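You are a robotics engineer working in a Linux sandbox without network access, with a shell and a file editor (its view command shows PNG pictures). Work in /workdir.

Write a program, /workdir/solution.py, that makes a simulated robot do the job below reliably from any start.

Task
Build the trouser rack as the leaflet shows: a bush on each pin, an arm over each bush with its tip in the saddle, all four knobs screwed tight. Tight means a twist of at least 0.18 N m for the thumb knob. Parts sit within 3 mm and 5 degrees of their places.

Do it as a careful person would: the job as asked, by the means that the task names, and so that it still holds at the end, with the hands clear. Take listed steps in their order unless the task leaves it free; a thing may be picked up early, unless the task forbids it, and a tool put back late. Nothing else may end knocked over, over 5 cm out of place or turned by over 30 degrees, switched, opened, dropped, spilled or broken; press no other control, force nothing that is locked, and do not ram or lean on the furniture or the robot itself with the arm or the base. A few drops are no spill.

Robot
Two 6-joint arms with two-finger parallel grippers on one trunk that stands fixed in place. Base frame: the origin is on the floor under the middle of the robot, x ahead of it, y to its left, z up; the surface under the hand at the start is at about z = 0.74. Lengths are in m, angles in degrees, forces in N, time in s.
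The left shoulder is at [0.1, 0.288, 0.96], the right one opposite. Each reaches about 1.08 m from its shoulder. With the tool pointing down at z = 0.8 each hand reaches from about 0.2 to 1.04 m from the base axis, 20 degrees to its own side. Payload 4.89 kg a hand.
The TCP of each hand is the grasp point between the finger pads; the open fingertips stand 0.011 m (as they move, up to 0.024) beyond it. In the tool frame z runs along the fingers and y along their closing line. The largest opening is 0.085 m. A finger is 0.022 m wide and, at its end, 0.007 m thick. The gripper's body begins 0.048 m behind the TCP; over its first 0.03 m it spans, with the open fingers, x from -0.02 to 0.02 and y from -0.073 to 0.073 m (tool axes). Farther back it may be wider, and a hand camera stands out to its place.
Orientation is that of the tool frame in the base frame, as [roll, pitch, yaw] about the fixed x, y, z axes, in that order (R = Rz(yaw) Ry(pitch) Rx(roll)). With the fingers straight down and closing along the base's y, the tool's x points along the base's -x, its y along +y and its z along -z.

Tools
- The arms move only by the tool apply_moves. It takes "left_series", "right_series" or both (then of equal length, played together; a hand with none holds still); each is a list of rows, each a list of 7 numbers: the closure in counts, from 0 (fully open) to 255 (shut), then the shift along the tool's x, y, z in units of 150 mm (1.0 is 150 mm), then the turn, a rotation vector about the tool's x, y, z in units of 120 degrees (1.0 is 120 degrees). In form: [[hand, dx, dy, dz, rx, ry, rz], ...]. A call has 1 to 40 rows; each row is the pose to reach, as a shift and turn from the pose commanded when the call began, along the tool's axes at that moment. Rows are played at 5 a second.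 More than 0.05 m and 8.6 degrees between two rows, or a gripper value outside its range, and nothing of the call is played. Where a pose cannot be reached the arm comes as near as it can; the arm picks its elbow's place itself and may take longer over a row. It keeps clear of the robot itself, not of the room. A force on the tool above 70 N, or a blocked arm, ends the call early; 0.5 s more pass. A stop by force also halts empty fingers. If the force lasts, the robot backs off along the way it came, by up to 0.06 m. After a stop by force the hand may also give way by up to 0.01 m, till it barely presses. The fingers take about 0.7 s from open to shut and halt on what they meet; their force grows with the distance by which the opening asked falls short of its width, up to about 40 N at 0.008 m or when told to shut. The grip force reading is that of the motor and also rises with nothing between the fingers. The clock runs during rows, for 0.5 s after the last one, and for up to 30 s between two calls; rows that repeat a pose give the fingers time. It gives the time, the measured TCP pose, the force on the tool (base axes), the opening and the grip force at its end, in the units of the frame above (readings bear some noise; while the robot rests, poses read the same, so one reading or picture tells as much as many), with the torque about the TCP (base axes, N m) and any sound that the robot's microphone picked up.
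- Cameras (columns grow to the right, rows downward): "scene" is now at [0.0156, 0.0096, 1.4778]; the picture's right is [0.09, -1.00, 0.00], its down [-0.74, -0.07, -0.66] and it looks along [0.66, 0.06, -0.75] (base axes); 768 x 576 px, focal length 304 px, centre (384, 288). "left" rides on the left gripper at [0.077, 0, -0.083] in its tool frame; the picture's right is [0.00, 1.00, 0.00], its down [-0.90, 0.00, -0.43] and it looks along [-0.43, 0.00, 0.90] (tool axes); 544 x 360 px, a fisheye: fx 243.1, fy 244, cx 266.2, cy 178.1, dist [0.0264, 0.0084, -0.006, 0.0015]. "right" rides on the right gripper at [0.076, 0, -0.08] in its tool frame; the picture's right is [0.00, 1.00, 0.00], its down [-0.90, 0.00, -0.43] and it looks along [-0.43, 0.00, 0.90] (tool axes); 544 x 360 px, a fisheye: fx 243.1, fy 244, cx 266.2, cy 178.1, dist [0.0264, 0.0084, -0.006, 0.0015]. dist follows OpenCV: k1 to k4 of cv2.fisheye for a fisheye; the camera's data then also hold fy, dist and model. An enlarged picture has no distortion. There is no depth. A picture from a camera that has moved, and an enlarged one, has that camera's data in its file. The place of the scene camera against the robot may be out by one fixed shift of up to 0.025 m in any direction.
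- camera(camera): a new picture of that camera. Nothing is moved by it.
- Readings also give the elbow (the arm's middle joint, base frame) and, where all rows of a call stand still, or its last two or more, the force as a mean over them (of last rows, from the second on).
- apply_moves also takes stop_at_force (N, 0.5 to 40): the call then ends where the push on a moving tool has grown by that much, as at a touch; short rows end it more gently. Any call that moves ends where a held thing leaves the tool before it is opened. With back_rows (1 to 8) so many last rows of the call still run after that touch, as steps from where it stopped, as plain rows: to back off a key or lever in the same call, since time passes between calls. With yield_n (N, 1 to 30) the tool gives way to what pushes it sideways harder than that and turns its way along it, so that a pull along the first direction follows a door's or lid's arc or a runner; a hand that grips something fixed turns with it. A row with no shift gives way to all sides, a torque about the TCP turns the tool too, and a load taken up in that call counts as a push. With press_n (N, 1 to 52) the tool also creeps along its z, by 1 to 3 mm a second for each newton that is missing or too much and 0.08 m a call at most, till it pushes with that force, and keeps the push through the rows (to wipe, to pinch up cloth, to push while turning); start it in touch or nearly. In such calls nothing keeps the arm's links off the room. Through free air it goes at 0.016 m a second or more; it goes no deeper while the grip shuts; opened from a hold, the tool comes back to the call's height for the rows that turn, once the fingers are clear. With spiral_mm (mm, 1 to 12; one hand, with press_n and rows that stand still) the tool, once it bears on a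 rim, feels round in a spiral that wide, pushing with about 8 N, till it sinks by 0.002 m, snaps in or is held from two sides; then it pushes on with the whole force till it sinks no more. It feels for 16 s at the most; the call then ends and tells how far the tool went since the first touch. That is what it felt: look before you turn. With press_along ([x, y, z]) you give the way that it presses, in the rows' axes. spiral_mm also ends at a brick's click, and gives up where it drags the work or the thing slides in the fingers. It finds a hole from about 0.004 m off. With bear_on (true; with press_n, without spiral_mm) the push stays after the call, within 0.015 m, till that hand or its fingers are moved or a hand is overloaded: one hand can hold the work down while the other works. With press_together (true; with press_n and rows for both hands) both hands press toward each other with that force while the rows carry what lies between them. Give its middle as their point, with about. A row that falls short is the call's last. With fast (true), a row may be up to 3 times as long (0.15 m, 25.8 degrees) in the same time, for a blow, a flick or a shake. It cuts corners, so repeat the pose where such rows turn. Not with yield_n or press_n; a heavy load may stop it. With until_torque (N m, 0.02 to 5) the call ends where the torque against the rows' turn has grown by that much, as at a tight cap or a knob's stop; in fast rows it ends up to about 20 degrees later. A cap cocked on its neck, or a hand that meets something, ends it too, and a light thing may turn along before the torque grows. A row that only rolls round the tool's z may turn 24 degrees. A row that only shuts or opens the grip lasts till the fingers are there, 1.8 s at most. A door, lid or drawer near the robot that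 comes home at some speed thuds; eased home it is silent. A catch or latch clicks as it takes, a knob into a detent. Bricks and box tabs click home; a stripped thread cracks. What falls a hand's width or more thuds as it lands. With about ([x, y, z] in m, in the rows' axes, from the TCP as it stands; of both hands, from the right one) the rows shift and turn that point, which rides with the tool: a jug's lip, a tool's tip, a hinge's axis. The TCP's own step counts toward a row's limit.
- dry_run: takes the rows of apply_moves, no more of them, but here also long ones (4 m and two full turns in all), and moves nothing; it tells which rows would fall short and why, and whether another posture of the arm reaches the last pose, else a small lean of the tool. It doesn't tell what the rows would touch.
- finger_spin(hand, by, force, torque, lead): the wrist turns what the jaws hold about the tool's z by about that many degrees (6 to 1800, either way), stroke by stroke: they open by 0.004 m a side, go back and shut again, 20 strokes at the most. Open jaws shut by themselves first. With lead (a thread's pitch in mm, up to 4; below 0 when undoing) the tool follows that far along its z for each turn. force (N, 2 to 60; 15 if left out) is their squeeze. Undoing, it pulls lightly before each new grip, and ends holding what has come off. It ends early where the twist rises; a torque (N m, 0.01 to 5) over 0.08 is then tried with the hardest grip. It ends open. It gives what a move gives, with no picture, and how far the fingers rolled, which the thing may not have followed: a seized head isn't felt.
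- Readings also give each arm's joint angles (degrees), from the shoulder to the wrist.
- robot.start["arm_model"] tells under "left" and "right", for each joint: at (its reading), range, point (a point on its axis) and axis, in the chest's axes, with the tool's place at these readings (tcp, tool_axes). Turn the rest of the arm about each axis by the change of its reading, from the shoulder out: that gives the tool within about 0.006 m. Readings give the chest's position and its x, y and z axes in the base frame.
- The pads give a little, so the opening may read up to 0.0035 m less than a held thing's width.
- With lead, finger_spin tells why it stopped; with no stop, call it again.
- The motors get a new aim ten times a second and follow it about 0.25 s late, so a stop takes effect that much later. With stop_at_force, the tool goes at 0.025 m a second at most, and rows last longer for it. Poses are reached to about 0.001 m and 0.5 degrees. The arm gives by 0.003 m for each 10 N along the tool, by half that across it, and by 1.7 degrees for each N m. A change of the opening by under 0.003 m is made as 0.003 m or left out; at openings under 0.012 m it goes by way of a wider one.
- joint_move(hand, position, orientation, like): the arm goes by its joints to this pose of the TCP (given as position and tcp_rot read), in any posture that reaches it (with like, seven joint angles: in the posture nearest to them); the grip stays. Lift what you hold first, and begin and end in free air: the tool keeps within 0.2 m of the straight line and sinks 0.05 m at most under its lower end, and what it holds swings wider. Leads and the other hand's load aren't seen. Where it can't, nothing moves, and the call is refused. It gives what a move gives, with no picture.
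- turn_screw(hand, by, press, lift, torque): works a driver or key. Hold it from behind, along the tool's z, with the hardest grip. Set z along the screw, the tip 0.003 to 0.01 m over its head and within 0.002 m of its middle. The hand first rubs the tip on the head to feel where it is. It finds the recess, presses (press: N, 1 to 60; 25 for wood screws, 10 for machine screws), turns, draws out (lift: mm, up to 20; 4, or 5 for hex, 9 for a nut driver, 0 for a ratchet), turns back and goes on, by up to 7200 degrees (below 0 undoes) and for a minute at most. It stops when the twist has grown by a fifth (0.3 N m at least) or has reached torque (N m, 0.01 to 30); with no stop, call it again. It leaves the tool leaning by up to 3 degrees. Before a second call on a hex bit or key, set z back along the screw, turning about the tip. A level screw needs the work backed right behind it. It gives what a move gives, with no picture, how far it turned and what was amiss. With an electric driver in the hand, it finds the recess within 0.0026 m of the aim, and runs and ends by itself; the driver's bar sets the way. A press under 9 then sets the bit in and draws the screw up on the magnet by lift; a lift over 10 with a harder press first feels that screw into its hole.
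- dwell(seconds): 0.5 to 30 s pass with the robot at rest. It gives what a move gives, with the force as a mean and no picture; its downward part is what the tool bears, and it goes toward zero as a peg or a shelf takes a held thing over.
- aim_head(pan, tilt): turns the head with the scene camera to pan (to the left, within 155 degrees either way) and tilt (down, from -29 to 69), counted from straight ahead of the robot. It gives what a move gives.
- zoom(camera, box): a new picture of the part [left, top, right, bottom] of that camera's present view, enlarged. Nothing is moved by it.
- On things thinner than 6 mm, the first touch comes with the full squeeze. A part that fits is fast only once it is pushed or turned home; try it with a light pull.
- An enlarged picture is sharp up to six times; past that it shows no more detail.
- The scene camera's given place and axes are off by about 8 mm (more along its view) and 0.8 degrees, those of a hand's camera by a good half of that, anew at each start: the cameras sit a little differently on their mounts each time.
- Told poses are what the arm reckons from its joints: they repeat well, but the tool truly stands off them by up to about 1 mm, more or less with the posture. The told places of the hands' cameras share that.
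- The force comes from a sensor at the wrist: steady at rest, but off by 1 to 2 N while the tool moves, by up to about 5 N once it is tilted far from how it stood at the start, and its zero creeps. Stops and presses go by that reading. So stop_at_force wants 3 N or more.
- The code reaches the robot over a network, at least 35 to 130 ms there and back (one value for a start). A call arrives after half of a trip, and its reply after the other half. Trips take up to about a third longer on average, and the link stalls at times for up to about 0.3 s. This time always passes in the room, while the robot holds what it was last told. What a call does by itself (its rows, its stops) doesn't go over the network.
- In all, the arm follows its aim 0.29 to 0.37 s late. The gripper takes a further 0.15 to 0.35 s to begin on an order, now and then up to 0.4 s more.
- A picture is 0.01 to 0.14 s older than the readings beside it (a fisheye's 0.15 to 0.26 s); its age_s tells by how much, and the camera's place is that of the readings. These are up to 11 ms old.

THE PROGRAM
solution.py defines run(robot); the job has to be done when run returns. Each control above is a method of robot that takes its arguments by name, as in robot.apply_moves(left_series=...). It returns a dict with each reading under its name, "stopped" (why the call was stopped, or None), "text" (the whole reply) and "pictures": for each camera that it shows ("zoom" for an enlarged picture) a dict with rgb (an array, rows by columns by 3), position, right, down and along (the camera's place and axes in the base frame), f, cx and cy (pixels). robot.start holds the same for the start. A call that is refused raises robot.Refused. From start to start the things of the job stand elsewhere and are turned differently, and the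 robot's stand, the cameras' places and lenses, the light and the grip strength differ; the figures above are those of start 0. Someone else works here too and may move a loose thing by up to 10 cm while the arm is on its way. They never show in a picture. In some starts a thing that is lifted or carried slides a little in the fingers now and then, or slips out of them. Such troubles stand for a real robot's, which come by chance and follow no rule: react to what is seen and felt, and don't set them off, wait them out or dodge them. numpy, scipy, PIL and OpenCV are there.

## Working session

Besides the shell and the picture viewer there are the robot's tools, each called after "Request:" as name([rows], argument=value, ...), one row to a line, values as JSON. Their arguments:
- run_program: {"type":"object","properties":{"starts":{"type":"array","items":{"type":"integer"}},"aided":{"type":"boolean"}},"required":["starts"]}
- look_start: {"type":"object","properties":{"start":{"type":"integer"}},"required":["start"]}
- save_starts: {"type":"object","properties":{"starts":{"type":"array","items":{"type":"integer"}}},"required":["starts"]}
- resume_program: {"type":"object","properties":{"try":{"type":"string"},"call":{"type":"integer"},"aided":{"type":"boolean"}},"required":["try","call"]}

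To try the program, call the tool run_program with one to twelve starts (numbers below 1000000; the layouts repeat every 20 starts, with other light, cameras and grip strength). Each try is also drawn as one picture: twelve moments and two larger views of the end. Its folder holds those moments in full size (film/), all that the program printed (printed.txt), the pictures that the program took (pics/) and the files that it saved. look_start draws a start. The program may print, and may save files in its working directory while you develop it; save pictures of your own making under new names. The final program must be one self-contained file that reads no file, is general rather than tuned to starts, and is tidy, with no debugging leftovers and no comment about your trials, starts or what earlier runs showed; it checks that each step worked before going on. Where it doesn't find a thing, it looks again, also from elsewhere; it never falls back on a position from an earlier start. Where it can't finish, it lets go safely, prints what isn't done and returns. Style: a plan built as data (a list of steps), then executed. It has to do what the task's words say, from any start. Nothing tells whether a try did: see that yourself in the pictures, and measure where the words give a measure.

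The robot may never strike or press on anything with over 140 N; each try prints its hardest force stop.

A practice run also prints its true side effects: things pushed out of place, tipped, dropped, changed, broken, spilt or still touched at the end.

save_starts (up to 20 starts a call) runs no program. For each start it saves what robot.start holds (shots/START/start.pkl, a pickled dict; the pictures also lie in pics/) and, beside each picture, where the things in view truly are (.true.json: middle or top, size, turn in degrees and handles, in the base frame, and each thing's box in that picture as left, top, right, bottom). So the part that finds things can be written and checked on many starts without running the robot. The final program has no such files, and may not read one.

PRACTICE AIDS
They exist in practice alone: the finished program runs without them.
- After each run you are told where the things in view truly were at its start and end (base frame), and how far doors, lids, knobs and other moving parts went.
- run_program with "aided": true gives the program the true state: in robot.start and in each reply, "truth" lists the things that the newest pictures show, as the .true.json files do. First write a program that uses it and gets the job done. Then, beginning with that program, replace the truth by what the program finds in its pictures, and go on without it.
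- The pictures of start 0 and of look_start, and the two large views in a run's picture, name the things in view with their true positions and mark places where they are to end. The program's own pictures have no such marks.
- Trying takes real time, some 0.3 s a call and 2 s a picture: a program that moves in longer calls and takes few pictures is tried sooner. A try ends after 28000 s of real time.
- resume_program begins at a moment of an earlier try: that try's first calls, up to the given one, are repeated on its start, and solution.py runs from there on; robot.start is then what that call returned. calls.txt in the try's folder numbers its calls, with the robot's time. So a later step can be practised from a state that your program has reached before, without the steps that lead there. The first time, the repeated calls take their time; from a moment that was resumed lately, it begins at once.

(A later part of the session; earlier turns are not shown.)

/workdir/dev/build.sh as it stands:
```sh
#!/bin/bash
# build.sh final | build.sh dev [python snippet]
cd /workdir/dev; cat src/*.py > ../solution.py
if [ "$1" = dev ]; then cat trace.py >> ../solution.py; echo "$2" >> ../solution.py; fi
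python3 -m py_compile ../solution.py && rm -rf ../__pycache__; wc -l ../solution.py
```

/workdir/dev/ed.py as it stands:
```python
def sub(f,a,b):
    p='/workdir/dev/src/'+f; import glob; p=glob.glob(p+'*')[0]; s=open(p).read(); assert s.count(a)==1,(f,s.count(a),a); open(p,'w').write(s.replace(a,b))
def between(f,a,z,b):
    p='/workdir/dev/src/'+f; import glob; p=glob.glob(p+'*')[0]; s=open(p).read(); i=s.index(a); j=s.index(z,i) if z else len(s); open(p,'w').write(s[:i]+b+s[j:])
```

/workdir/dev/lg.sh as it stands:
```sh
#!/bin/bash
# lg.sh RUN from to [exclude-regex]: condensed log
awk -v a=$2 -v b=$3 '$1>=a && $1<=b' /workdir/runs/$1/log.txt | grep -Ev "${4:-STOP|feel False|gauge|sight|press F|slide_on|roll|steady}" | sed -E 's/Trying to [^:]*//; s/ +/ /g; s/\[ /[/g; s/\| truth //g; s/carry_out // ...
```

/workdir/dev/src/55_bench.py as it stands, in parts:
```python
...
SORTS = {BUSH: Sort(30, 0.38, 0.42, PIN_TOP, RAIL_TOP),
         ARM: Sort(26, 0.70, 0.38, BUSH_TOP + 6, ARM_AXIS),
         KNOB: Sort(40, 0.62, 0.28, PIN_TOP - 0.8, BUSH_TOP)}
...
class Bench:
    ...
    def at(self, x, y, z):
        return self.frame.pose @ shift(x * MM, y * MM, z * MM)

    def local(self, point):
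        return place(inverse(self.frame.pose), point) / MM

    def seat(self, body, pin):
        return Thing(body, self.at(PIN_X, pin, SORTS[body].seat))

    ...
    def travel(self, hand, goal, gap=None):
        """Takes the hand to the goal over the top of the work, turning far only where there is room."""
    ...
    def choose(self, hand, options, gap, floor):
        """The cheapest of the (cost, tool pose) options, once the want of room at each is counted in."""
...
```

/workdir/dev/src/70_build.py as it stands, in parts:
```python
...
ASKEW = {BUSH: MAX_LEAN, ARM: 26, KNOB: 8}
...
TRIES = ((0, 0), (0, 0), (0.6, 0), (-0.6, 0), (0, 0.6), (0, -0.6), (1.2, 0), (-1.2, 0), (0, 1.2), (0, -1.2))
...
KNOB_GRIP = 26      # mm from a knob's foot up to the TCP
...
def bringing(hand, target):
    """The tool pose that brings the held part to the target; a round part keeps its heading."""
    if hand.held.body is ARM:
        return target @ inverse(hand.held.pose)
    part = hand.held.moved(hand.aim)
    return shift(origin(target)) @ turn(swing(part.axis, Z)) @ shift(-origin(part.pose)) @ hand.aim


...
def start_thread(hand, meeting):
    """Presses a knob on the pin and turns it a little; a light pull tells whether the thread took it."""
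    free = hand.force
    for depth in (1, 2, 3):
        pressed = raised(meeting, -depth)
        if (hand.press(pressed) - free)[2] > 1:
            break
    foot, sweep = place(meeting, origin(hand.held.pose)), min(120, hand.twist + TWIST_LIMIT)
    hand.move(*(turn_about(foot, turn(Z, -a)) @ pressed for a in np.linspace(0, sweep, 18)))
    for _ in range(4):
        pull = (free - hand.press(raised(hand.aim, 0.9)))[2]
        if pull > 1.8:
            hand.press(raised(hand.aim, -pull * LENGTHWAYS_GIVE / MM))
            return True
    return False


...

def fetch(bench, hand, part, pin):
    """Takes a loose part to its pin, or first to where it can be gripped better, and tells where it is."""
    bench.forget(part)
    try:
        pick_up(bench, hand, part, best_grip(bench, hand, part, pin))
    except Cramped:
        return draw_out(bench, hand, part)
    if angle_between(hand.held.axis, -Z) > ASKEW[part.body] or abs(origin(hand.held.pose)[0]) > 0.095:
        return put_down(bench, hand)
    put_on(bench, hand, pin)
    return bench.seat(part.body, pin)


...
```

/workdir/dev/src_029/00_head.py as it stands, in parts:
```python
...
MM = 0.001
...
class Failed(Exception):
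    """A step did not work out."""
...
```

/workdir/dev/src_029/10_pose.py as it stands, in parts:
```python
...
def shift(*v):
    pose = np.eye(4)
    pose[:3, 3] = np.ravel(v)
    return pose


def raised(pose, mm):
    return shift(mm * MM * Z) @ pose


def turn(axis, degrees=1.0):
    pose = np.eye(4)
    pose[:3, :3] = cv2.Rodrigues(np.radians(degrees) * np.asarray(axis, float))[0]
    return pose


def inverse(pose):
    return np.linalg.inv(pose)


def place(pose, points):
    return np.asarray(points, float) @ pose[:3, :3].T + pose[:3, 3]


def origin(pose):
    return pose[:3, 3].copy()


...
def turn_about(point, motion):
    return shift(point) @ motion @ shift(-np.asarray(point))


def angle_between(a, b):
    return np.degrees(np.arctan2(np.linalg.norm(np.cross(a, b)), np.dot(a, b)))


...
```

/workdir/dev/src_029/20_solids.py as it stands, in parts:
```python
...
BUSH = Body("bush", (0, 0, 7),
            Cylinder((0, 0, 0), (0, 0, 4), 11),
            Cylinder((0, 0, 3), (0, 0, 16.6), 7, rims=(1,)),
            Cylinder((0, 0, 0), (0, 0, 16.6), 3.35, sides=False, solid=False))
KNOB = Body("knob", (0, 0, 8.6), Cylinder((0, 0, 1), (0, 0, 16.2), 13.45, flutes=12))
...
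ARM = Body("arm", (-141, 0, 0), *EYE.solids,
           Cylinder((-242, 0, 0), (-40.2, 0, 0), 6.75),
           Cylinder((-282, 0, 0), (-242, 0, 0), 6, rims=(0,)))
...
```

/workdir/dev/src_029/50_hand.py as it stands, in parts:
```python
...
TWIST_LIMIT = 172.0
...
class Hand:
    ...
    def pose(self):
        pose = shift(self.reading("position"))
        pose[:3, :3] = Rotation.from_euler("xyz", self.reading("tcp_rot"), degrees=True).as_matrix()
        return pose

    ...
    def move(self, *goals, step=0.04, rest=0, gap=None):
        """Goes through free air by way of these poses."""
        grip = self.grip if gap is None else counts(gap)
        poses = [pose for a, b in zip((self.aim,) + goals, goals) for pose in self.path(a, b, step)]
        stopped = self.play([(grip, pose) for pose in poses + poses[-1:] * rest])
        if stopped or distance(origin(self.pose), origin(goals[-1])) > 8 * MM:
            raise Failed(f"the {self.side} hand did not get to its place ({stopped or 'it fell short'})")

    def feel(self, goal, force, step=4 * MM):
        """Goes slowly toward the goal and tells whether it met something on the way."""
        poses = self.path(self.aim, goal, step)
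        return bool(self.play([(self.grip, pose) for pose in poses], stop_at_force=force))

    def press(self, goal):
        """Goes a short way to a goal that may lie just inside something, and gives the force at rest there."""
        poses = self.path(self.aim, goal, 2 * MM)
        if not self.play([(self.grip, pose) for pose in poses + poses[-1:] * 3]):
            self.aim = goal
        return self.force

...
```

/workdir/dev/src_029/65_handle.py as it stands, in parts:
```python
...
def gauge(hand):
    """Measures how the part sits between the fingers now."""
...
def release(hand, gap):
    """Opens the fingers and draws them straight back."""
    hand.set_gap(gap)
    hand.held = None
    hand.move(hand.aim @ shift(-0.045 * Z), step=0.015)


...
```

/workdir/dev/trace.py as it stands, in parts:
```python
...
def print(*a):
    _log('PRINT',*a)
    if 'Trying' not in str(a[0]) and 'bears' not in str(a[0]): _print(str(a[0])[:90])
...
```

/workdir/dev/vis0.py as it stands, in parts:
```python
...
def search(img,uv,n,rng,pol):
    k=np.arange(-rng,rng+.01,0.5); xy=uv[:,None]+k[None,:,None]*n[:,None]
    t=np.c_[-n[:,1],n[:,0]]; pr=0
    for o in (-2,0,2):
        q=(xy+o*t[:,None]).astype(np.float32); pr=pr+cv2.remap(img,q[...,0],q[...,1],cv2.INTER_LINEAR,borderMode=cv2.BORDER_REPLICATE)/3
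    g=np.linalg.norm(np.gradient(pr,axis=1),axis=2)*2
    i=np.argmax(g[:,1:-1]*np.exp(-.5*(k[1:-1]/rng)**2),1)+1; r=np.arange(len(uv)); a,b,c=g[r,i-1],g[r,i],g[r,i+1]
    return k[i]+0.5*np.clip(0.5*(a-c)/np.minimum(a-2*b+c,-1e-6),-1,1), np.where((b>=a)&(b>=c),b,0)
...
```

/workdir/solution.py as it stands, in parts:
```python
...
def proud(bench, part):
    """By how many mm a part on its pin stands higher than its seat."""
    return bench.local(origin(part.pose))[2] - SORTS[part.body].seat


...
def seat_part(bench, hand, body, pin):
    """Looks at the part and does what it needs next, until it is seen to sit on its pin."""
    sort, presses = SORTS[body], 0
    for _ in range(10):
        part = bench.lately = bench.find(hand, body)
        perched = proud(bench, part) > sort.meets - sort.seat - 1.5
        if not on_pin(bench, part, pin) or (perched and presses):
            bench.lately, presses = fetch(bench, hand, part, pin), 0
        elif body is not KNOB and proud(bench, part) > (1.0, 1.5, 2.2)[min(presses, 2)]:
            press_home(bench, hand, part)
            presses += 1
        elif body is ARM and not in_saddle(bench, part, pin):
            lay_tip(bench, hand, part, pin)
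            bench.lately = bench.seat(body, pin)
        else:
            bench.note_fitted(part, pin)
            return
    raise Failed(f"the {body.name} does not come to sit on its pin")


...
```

View /tmp/m.png

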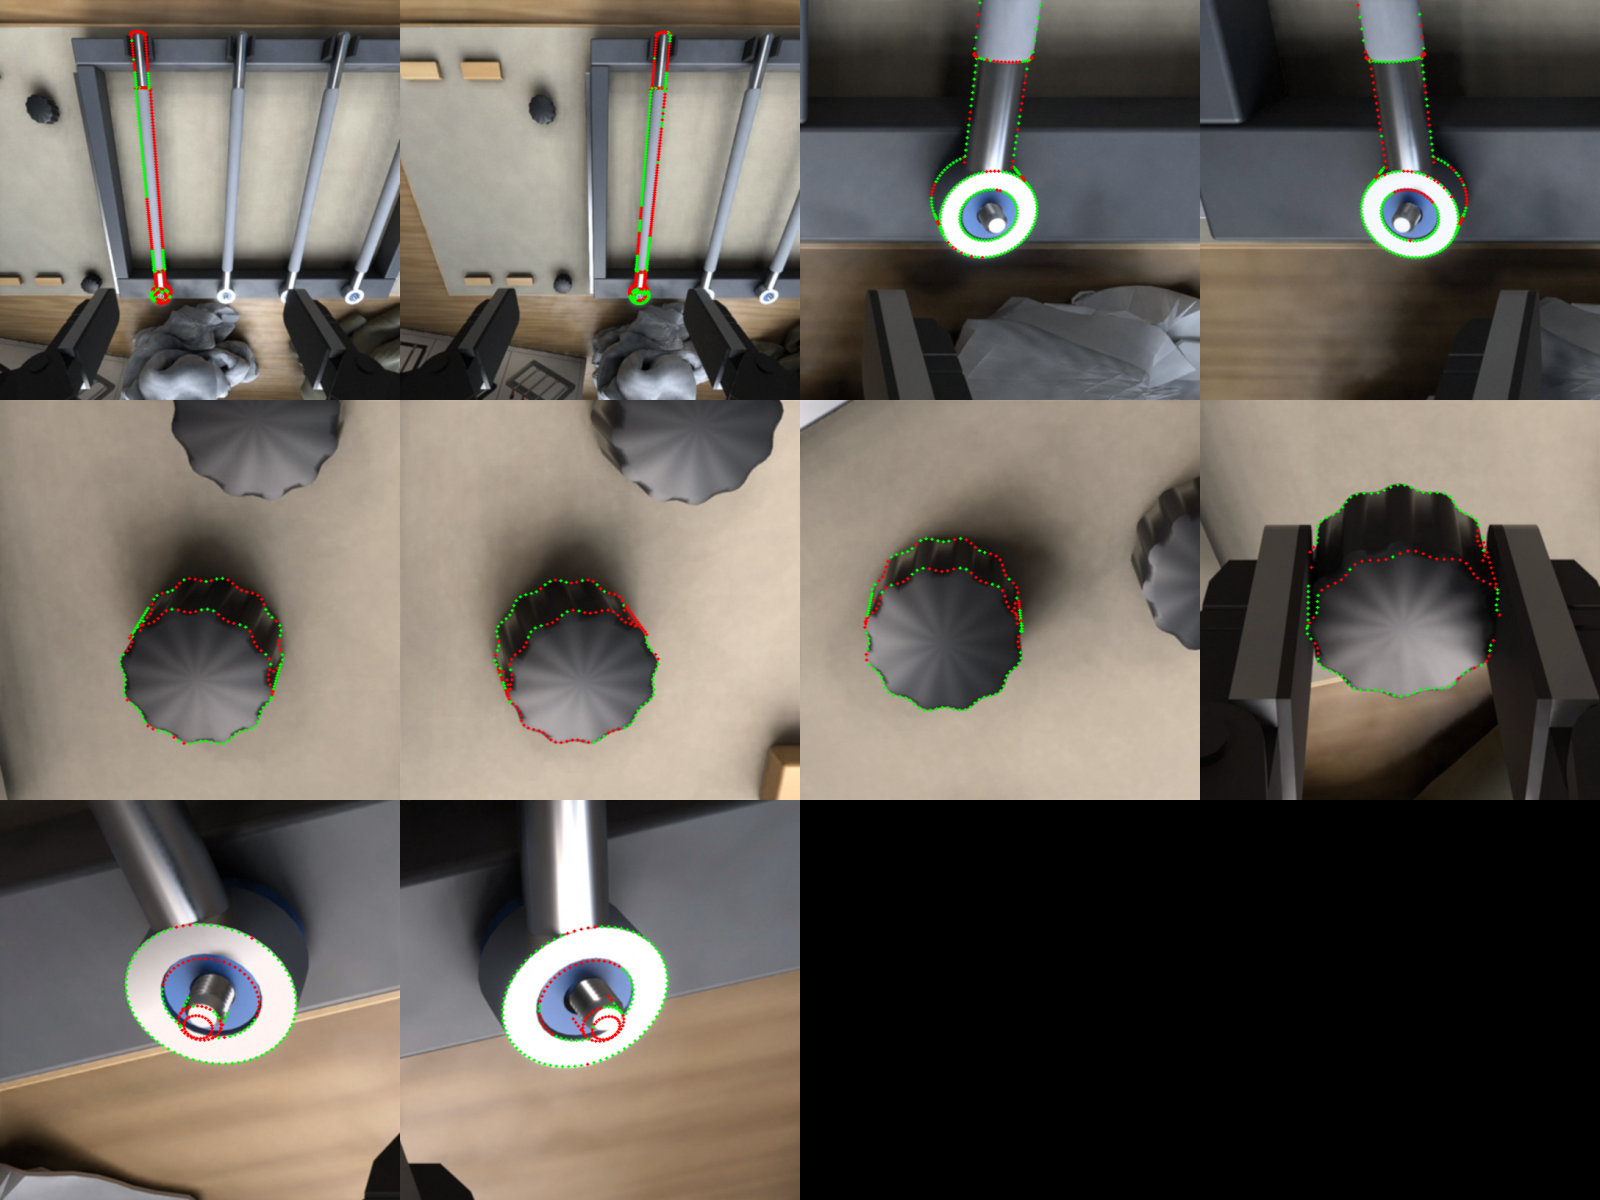

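```bash
cd /workdir/dev; python3 - <<'E'
import glob,re,numpy as np
rows=[]
for f in sorted(glob.glob('/workdir/runs/02[289]_*/log.txt')):
    seq=[]
    for l in open(f):
        m=re.search(r'^ *(\S+) press F \[(.*?)\] err \[(.*?)\]',l)
        if m: seq.append((float(m[1]),np.array(m[2].split(),float),np.array(m[3].split(),float)))
        elif 'start_thread' in l:
            k=next(i for i in range(1,len(seq)) if seq[i][0]-seq[i-1][0]>3)
            rows.append((f[14:26],'True' in l,k,seq)); seq=[]
        elif 'gauge' in l: seq=[]
print(len(rows),sum(r[1] for r in rows)); import collections
print('presses',collections.Counter(r[2] for r in rows),'pulls',collections.Counter(len(r[3])-r[2]-r[1] for r in rows))
for n,ok,k,s in rows:
    if not ok or len(s)-k-1>=4: print(n,ok,' '.join('%.1f/%.1f'%(x[1][2],x[2][2]) for x in s[:k]),'|',' '.join('%.1f/%.1f'%(x[1][2],x[2][2]) for x in s[k:]),'lat %.1f'%np.hypot(*s[k][1][:2]))
L=[np.hypot(*s[k][1][:2]) for n,ok,k,s in rows if ok]; print('lat',np.percentile(L,[50,90,100]))
print('pull',np.percentile([s[-2][1][2] for n,ok,k,s in rows if ok],[0,10,50,90,100]))
print('first',np.percentile([s[k-1][1][2] for n,ok,k,s in rows if ok],[0,10,50,90,100]))
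E
grep -h "slide_on" ../runs/02[289]_*/log.txt | awk '{print $3}' | sort | uniq -c; grep -h "examine.* arm \[13" ../runs/029_*/log.txt -A1 | grep -B1 "=====" | grep examine | sed -E 's/.*\[(.*)\].*/\1/' | awk '{print $3}' | sort -n | tr '\n' ' '; echo; grep -h "sight.* pin" ../runs/029_*/log.txt | sed -E 's/.*frame \[(.*)\]/\1/' | awk '{printf "%.1f\n",$3}' | sort -n | uniq -c | awk '{printf "%s:%s ",$2,$1}'
```

```text
93 88
presses Counter({1: 47, 2: 41, 3: 5}) pulls Counter({2: 45, 3: 22, 1: 18, 4: 8})
022_start100 False 3.8/0.7 | 1.8/-0.4 0.8/-0.7 0.9/-0.6 1.0/-0.4 lat 0.4
022_start111 True 0.4/0.2 2.3/1.2 | 1.7/0.0 -0.1/-0.9 -0.3/-1.8 -2.2/-2.7 -2.4/-2.1 lat 5.8
022_start113 True 0.5/0.3 2.8/1.3 | 0.7/-0.0 -0.8/-0.9 -1.1/-1.8 -3.9/-2.7 -1.6/-1.4 lat 4.9
029_start135 False -0.2/0.6 -0.1/1.0 2.2/2.0 | 0.9/0.3 -0.5/-0.7 0.0/-1.5 -1.0/-2.4 lat 6.3
029_start135 False 1.9/0.5 | -0.2/0.1 -0.5/0.3 -0.8/0.3 -0.4/-0.7 lat 0.3
029_start135 False -0.1/0.2 0.0/0.3 -0.2/0.1 | -0.5/0.1 -0.7/0.4 -0.6/0.2 -0.9/-0.2 lat 0.3
029_start135 True 0.9/0.5 2.6/1.4 | 1.0/0.1 1.0/-0.8 -1.1/-1.7 -3.7/-2.6 -2.0/-1.5 lat 3.6
029_start138 False 4.3/1.5 | 3.1/0.3 1.4/-0.7 -0.1/-0.5 0.1/-0.5 lat 0.9
lat [2.82303884 4.49143613 6.80147043]
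pull [-4.9  -3.83 -2.9  -1.9  -1.  ]
first [0.6  1.6  2.6  3.73 4.9 ]
    119 True
39.3 39.5 39.7 39.8 39.9 39.9 40. 40.1 40.1 40.1 40.1 40.2 40.2 40.2 40.3 40.3 40.3 40.4 40.4 40.5 40.6 40.6 40.6 40.8 40.8 40.9 41. 41.1 41.4 41.5 
747.3:2 747.5:2 747.8:2 747.9:2 748.0:4 748.1:2 748.2:7 748.3:3 748.4:4 748.6:9 748.7:4 748.8:6 748.9:4 749.0:8 749.2:2 749.3:4 749.4:1 749.5:5 749.6:1 749.7:1 749.8:4 749.9:1 750.0:1 750.6:1 
```

```bash
cd /workdir/dev; python3 - <<'E'
from ed import *
between('70','    for depth in (1, 2, 3):','def fetch','''    for depth in range(1, 6):
        pressed = raised(meeting, -depth)
        if (hand.press(pressed) - free)[2] > 1.3:
            break
    foot, sweep = place(meeting, origin(hand.held.pose)), min(120, hand.twist + TWIST_LIMIT)
    hand.move(*(turn_about(foot, turn(Z, -a)) @ pressed for a in np.linspace(0, sweep, 18)), rest=2)
    resting = hand.pose
    for _ in range(10):
        pull = (free - hand.press(raised(hand.aim, 0.9)))[2]
        if pull > 3:
            hand.press(resting)
            return True
        if hand.pose[2, 3] > resting[2, 3] + 2 * MM:
            break
    return False


def badly_held(held, margin=0):
    """Whether the part sits too far askew, aside or out of the fingers to be put on its pin."""
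    x, _, z = origin(held.pose) / MM
    return (angle_between(held.axis, -Z) > ASKEW[held.body] + margin or abs(x) > 95 + margin
            or (held.body is KNOB and z > KNOB_GRIP + 7))


def put_on(bench, hand, pin):
    """Puts the held part on its pin and lets go of it."""
    body, sort = hand.held.body, SORTS[hand.held.body]
    spins = [0] if body is ARM else range(0, 360, 15)
    options = [(0, bench.seat(body, pin).pose @ turn(Z, spin) @ inverse(hand.held.pose)) for spin in spins]
    tool = bench.choose(hand, options, sort.opening * MM, bench.frame.pose[2, 3])
    lower = {BUSH: slide_on, ARM: hook_on, KNOB: start_thread}[body]
    for x, y in TRIES:
        top = (sight_both if body is ARM and not bench.squared else sight)(bench, hand, pin, tool)
        centre = bench.local(origin(top.pose))
        target = bench.at(centre[0] + x, centre[1] + y, sort.meets)
        bench.travel(hand, raised(shift(origin(target) - place(tool, origin(hand.held.pose))) @ tool, 18))
        gauge(hand)
        if badly_held(hand.held, 4):
            raise Failed(f"the {body.name} has shifted too far in the fingers")
        meeting = bringing(hand, target)
        hand.move(raised(meeting, 12), raised(meeting, 2.5), step=0.01, rest=3)
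        if not lower(hand, meeting):
            low = hand.aim
            if not hand.feel(raised(low, (meeting[2, 3] - low[2, 3]) / MM + 18), 6, step=2 * MM):
                continue
            hand.feel(low, 10)      # the pin holds it after all
        release(hand, sort.opening * MM)
        return
    raise Failed(f"the {body.name} does not go on its pin")


''')
sub('70',"    if angle_between(hand.held.axis, -Z) > ASKEW[part.body] or abs(origin(hand.held.pose)[0]) > 0.095:","    if badly_held(hand.held):")
E
python3 - <<'E'
import glob,re,collections,numpy as np
D=collections.defaultdict(list)
for f in sorted(glob.glob('/workdir/runs/029_*/log.txt')):
    t0=0
    for l in open(f):
        m=re.match(r' *(\S+) carry_out ===== (\w+) \w+ (\w+)',l)
        if m: t=float(m[1]); D[m[3] if m[2]=='put' else m[2]].append((round(t-t0),f[23:26],round(t0))); t0=t
for k in ('bush','arm','knob','screw'): print(k,np.median([x[0] for x in D[k]]),sorted(D[k])[-6:])
E
./lg.sh 029_start135 133 213 "STOP|survey|feel False" | cut -c1-120
```

```text
bush 57.5 [(78, '137', 193), (80, '135', 132), (82, '132', 163), (96, '133', 82), (100, '128', 151), (100, '138', 106)]
arm 83.0 [(88, '138', 525), (89, '132', 515), (91, '139', 328), (92, '129', 335), (116, '134', 538), (127, '133', 541)]
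knob 67.5 [(95, '129', 895), (96, '128', 1141), (99, '139', 1116), (272, '135', 656), (327, '135', 1054), (2220, '135', 1743)]
screw 146.0 [(152, '138', 963), (154, '135', 1590), (159, '128', 747), (171, '132', 967), (175, '139', 732), (179, '139', 1215)]
 152.6 examine #10 bush [-46.1 -249.8 0.5] tilt 0.1 hd -0.0 m 0.72 
 152.6 choose [-46. -249.8 29.5] yaw -0 lean [-0. 0.] room 15.3 lee 68 floor 6.2
 163.2 gauge #11 [-0.38 -0.03 29.29] axis [0.4 -0. -0.1] gap 14.0 m 0.68 
 163.2 choose [131.8 -45. 59.3] yaw 16 lean [-0. 0.] room 6.8 lee 26 floor 36.4
 170.4 sight #12 pin [132. -44.99 -0. ] m 0.49 frame [589.31 23.32 748.16 0.57]
 172.8 gauge #13 [-0.5 -0.04 29.44] axis [0.4 0. -0.1] gap 14.0 m 0.68 
 176.8 press F [0.1 -0.2 -0.1] err [0.04 -0.08 0.2 ]
 178.8 slide_on True
 189.1 examine #14 bush [131.5 -45.1 31.1] tilt 0.1 hd 0.2 m 0.77 
 197.4 press F [-3.7 -1.7 12.4] err [-0.11 0.22 5.67]
 199.6 press F [-6.2 -1.2 22.2] err [-0.11 0.12 11.47]
 202.2 press F [-1.3 -0.6 3.2] err [0. 0.1 1.3]
 205.0 press_home None
 212.6 examine #15 bush [131.6 -44.7 31.1] tilt 0.1 hd -45.0 m 0.77 
 212.6 ===== put the bush on the inner right pin True real 194 call 120
```

```bash
cd /workdir/dev; ./lg.sh 029_start133 542 669 "STOP|survey|feel False|press F|sight" | cut -c1-110; echo; ./lg.sh 029_start128 152 252 | cut -c1-110; echo; grep -E "steady|pull_tight" ../runs/029_start139/log.txt | awk '{ if($2=="pull_tight") printf "=> %.2f\n",$3; else printf "%s/%s ",$3,$5}'; grep -h -A1 "torque grew" ../runs/029_*/log.txt | grep " roll " | sed -E 's/.* T //' | awk '{printf "%s ",$1}'
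```

```text
 555.3 sleeve_near s123 arm [189. -310.6 17.8] tilt 3.0 hd 0.6 m 0.53 
 561.7 examine #38 arm [-93.3 -314.1 6.5] tilt 2.0 hd -179.9 m 0.98 
 561.7 choose [-38.9 -313.8 24.8] yaw 0 lean [0. -2.] room 34.0 lee 71 floor 1.4
 571.1 gauge #39 [54.41 -0.27 17.51] axis [0.8 0.8 0. ] gap 13.5 m 0.74 
 571.1 choose [77.3 -45.1 56.7] yaw 180 lean [-1. -1.] room 26.3 lee 29 floor 33.2
 586.0 gauge #41 [54.58 -0.19 17.05] axis [0.6 0.5 0.7] gap 13.5 m 0.58 
 590.4 feel True F [-1.6 0.9 0.2] err [0.1 0. 6.9]
 603.3 sleeve_near s134 arm [134.3 -45. 45.9] tilt 1.3 hd -0.4 m 0.49 
 609.2 examine #42 arm [132.5 -45.4 48.4] tilt 1.7 hd -0.1 m 0.89 
 614.3 feel True F [-1.3 0.1 1.8] err [0.3 0.3 7.2]
 627.3 press_home None
 632.8 sleeve_near s138 arm [135.5 -43.8 38.4] tilt 0.0 hd -0.1 m 0.50 
 638.7 examine #43 arm [133.5 -44.6 42. ] tilt 1.0 hd -0.0 m 0.99 
 657.0 press_home None
 662.5 sleeve_near s142 arm [134.5 -43.9 38.2] tilt 0.0 hd -0.0 m 0.51 
 668.5 examine #44 arm [133.8 -45. 41.5] tilt 0.4 hd 0.0 m 1.00 
 668.5 ===== put the arm on the inner right pin True real 811 call 393

 161.8 survey s31 b[-15 -436]0.90 b[-112 -249]0.82 a[22 -379]0.99 a[22 -311]0.99 k[169 -252]1.06 k[43 -445]0.9
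 171.0 examine #11 bush [-114.4 -250.2 1.4] tilt 0.5 hd -45.0 m 0.80 
 171.0 choose [-114.7 -250. 30.4] yaw 0 lean [-0. -0.] room 15.6 lee 20 floor 6.1
 181.3 choose [132.4 -44.8 59.8] yaw 15 lean [-0. 0.] room 7.3 lee 25 floor 36.9
 206.5 examine #15 bush [132. -45.4 31.5] tilt 0.6 hd -0.0 m 0.77 
 221.2 press_home None
 228.5 examine #16 bush [132.1 -45.3 31.5] tilt 0.6 hd -0.0 m 0.77 
 243.2 press_home None
 250.5 examine #17 bush [132.3 -45.2 31.6] tilt 0.6 hd -45.1 m 0.77 
 250.5 ===== put the bush on the inner right pin True real 261 call 146

0.015/43.3 0.177/27.4 0.185/27.4 0.208/27.4 0.278/27.4 0.280/27.4 0.272/27.4 0.270/27.7 0.212/28.1 0.190/28.1 0.147/28.1 0.175/27.4 0.270/27.4 => 0.27
0.020/43.3 0.100/27.4 0.150/27.4 0.213/27.4 0.170/27.4 0.275/27.4 0.253/27.4 0.332/27.4 => 0.31
0.028/43.3 0.115/27.4 0.202/27.4 0.153/27.4 0.198/27.4 0.283/27.4 0.292/27.4 0.287/27.4 0.300/27.7 0.227/27.7 0.182/28.1 0.140/28.1 0.105/27.4 0.230/27.4 => 0.27
0.030/43.3 0.200/27.4 0.215/27.4 0.235/27.4 0.270/27.4 0.270/27.4 0.315/27.4 => 0.29
-0.15 -0.13 -0.14 -0.14 -0.09 -0.12 -0.17 -0.14 -0.11 -0.14 -0.17 -0.14 -0.18 -0.13 -0.28 -0.17 -0.18 -0.15 -0.14 -0.15 -0.04 -0.12 -0.18 -0.14 -0.17 -0.14 -0.15 -0.08 -0.14 -0.31 -0.11 -0.12 -0.13 -0.10 -0.12 -0.12 -0.13 -0.10 -0.09 
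```

```bash
cd /workdir/dev; python3 - <<'E'
from ed import *
sub('70',"proud(bench, part) > (1.0, 1.5, 2.2)[min(presses, 2)]:","proud(bench, part) > min(1.0 + 0.6 * presses, 2.8):")
E
./build.sh dev ""; rm -rf src_030; cp -r src src_030
```

```text
1690 ../solution.py
```

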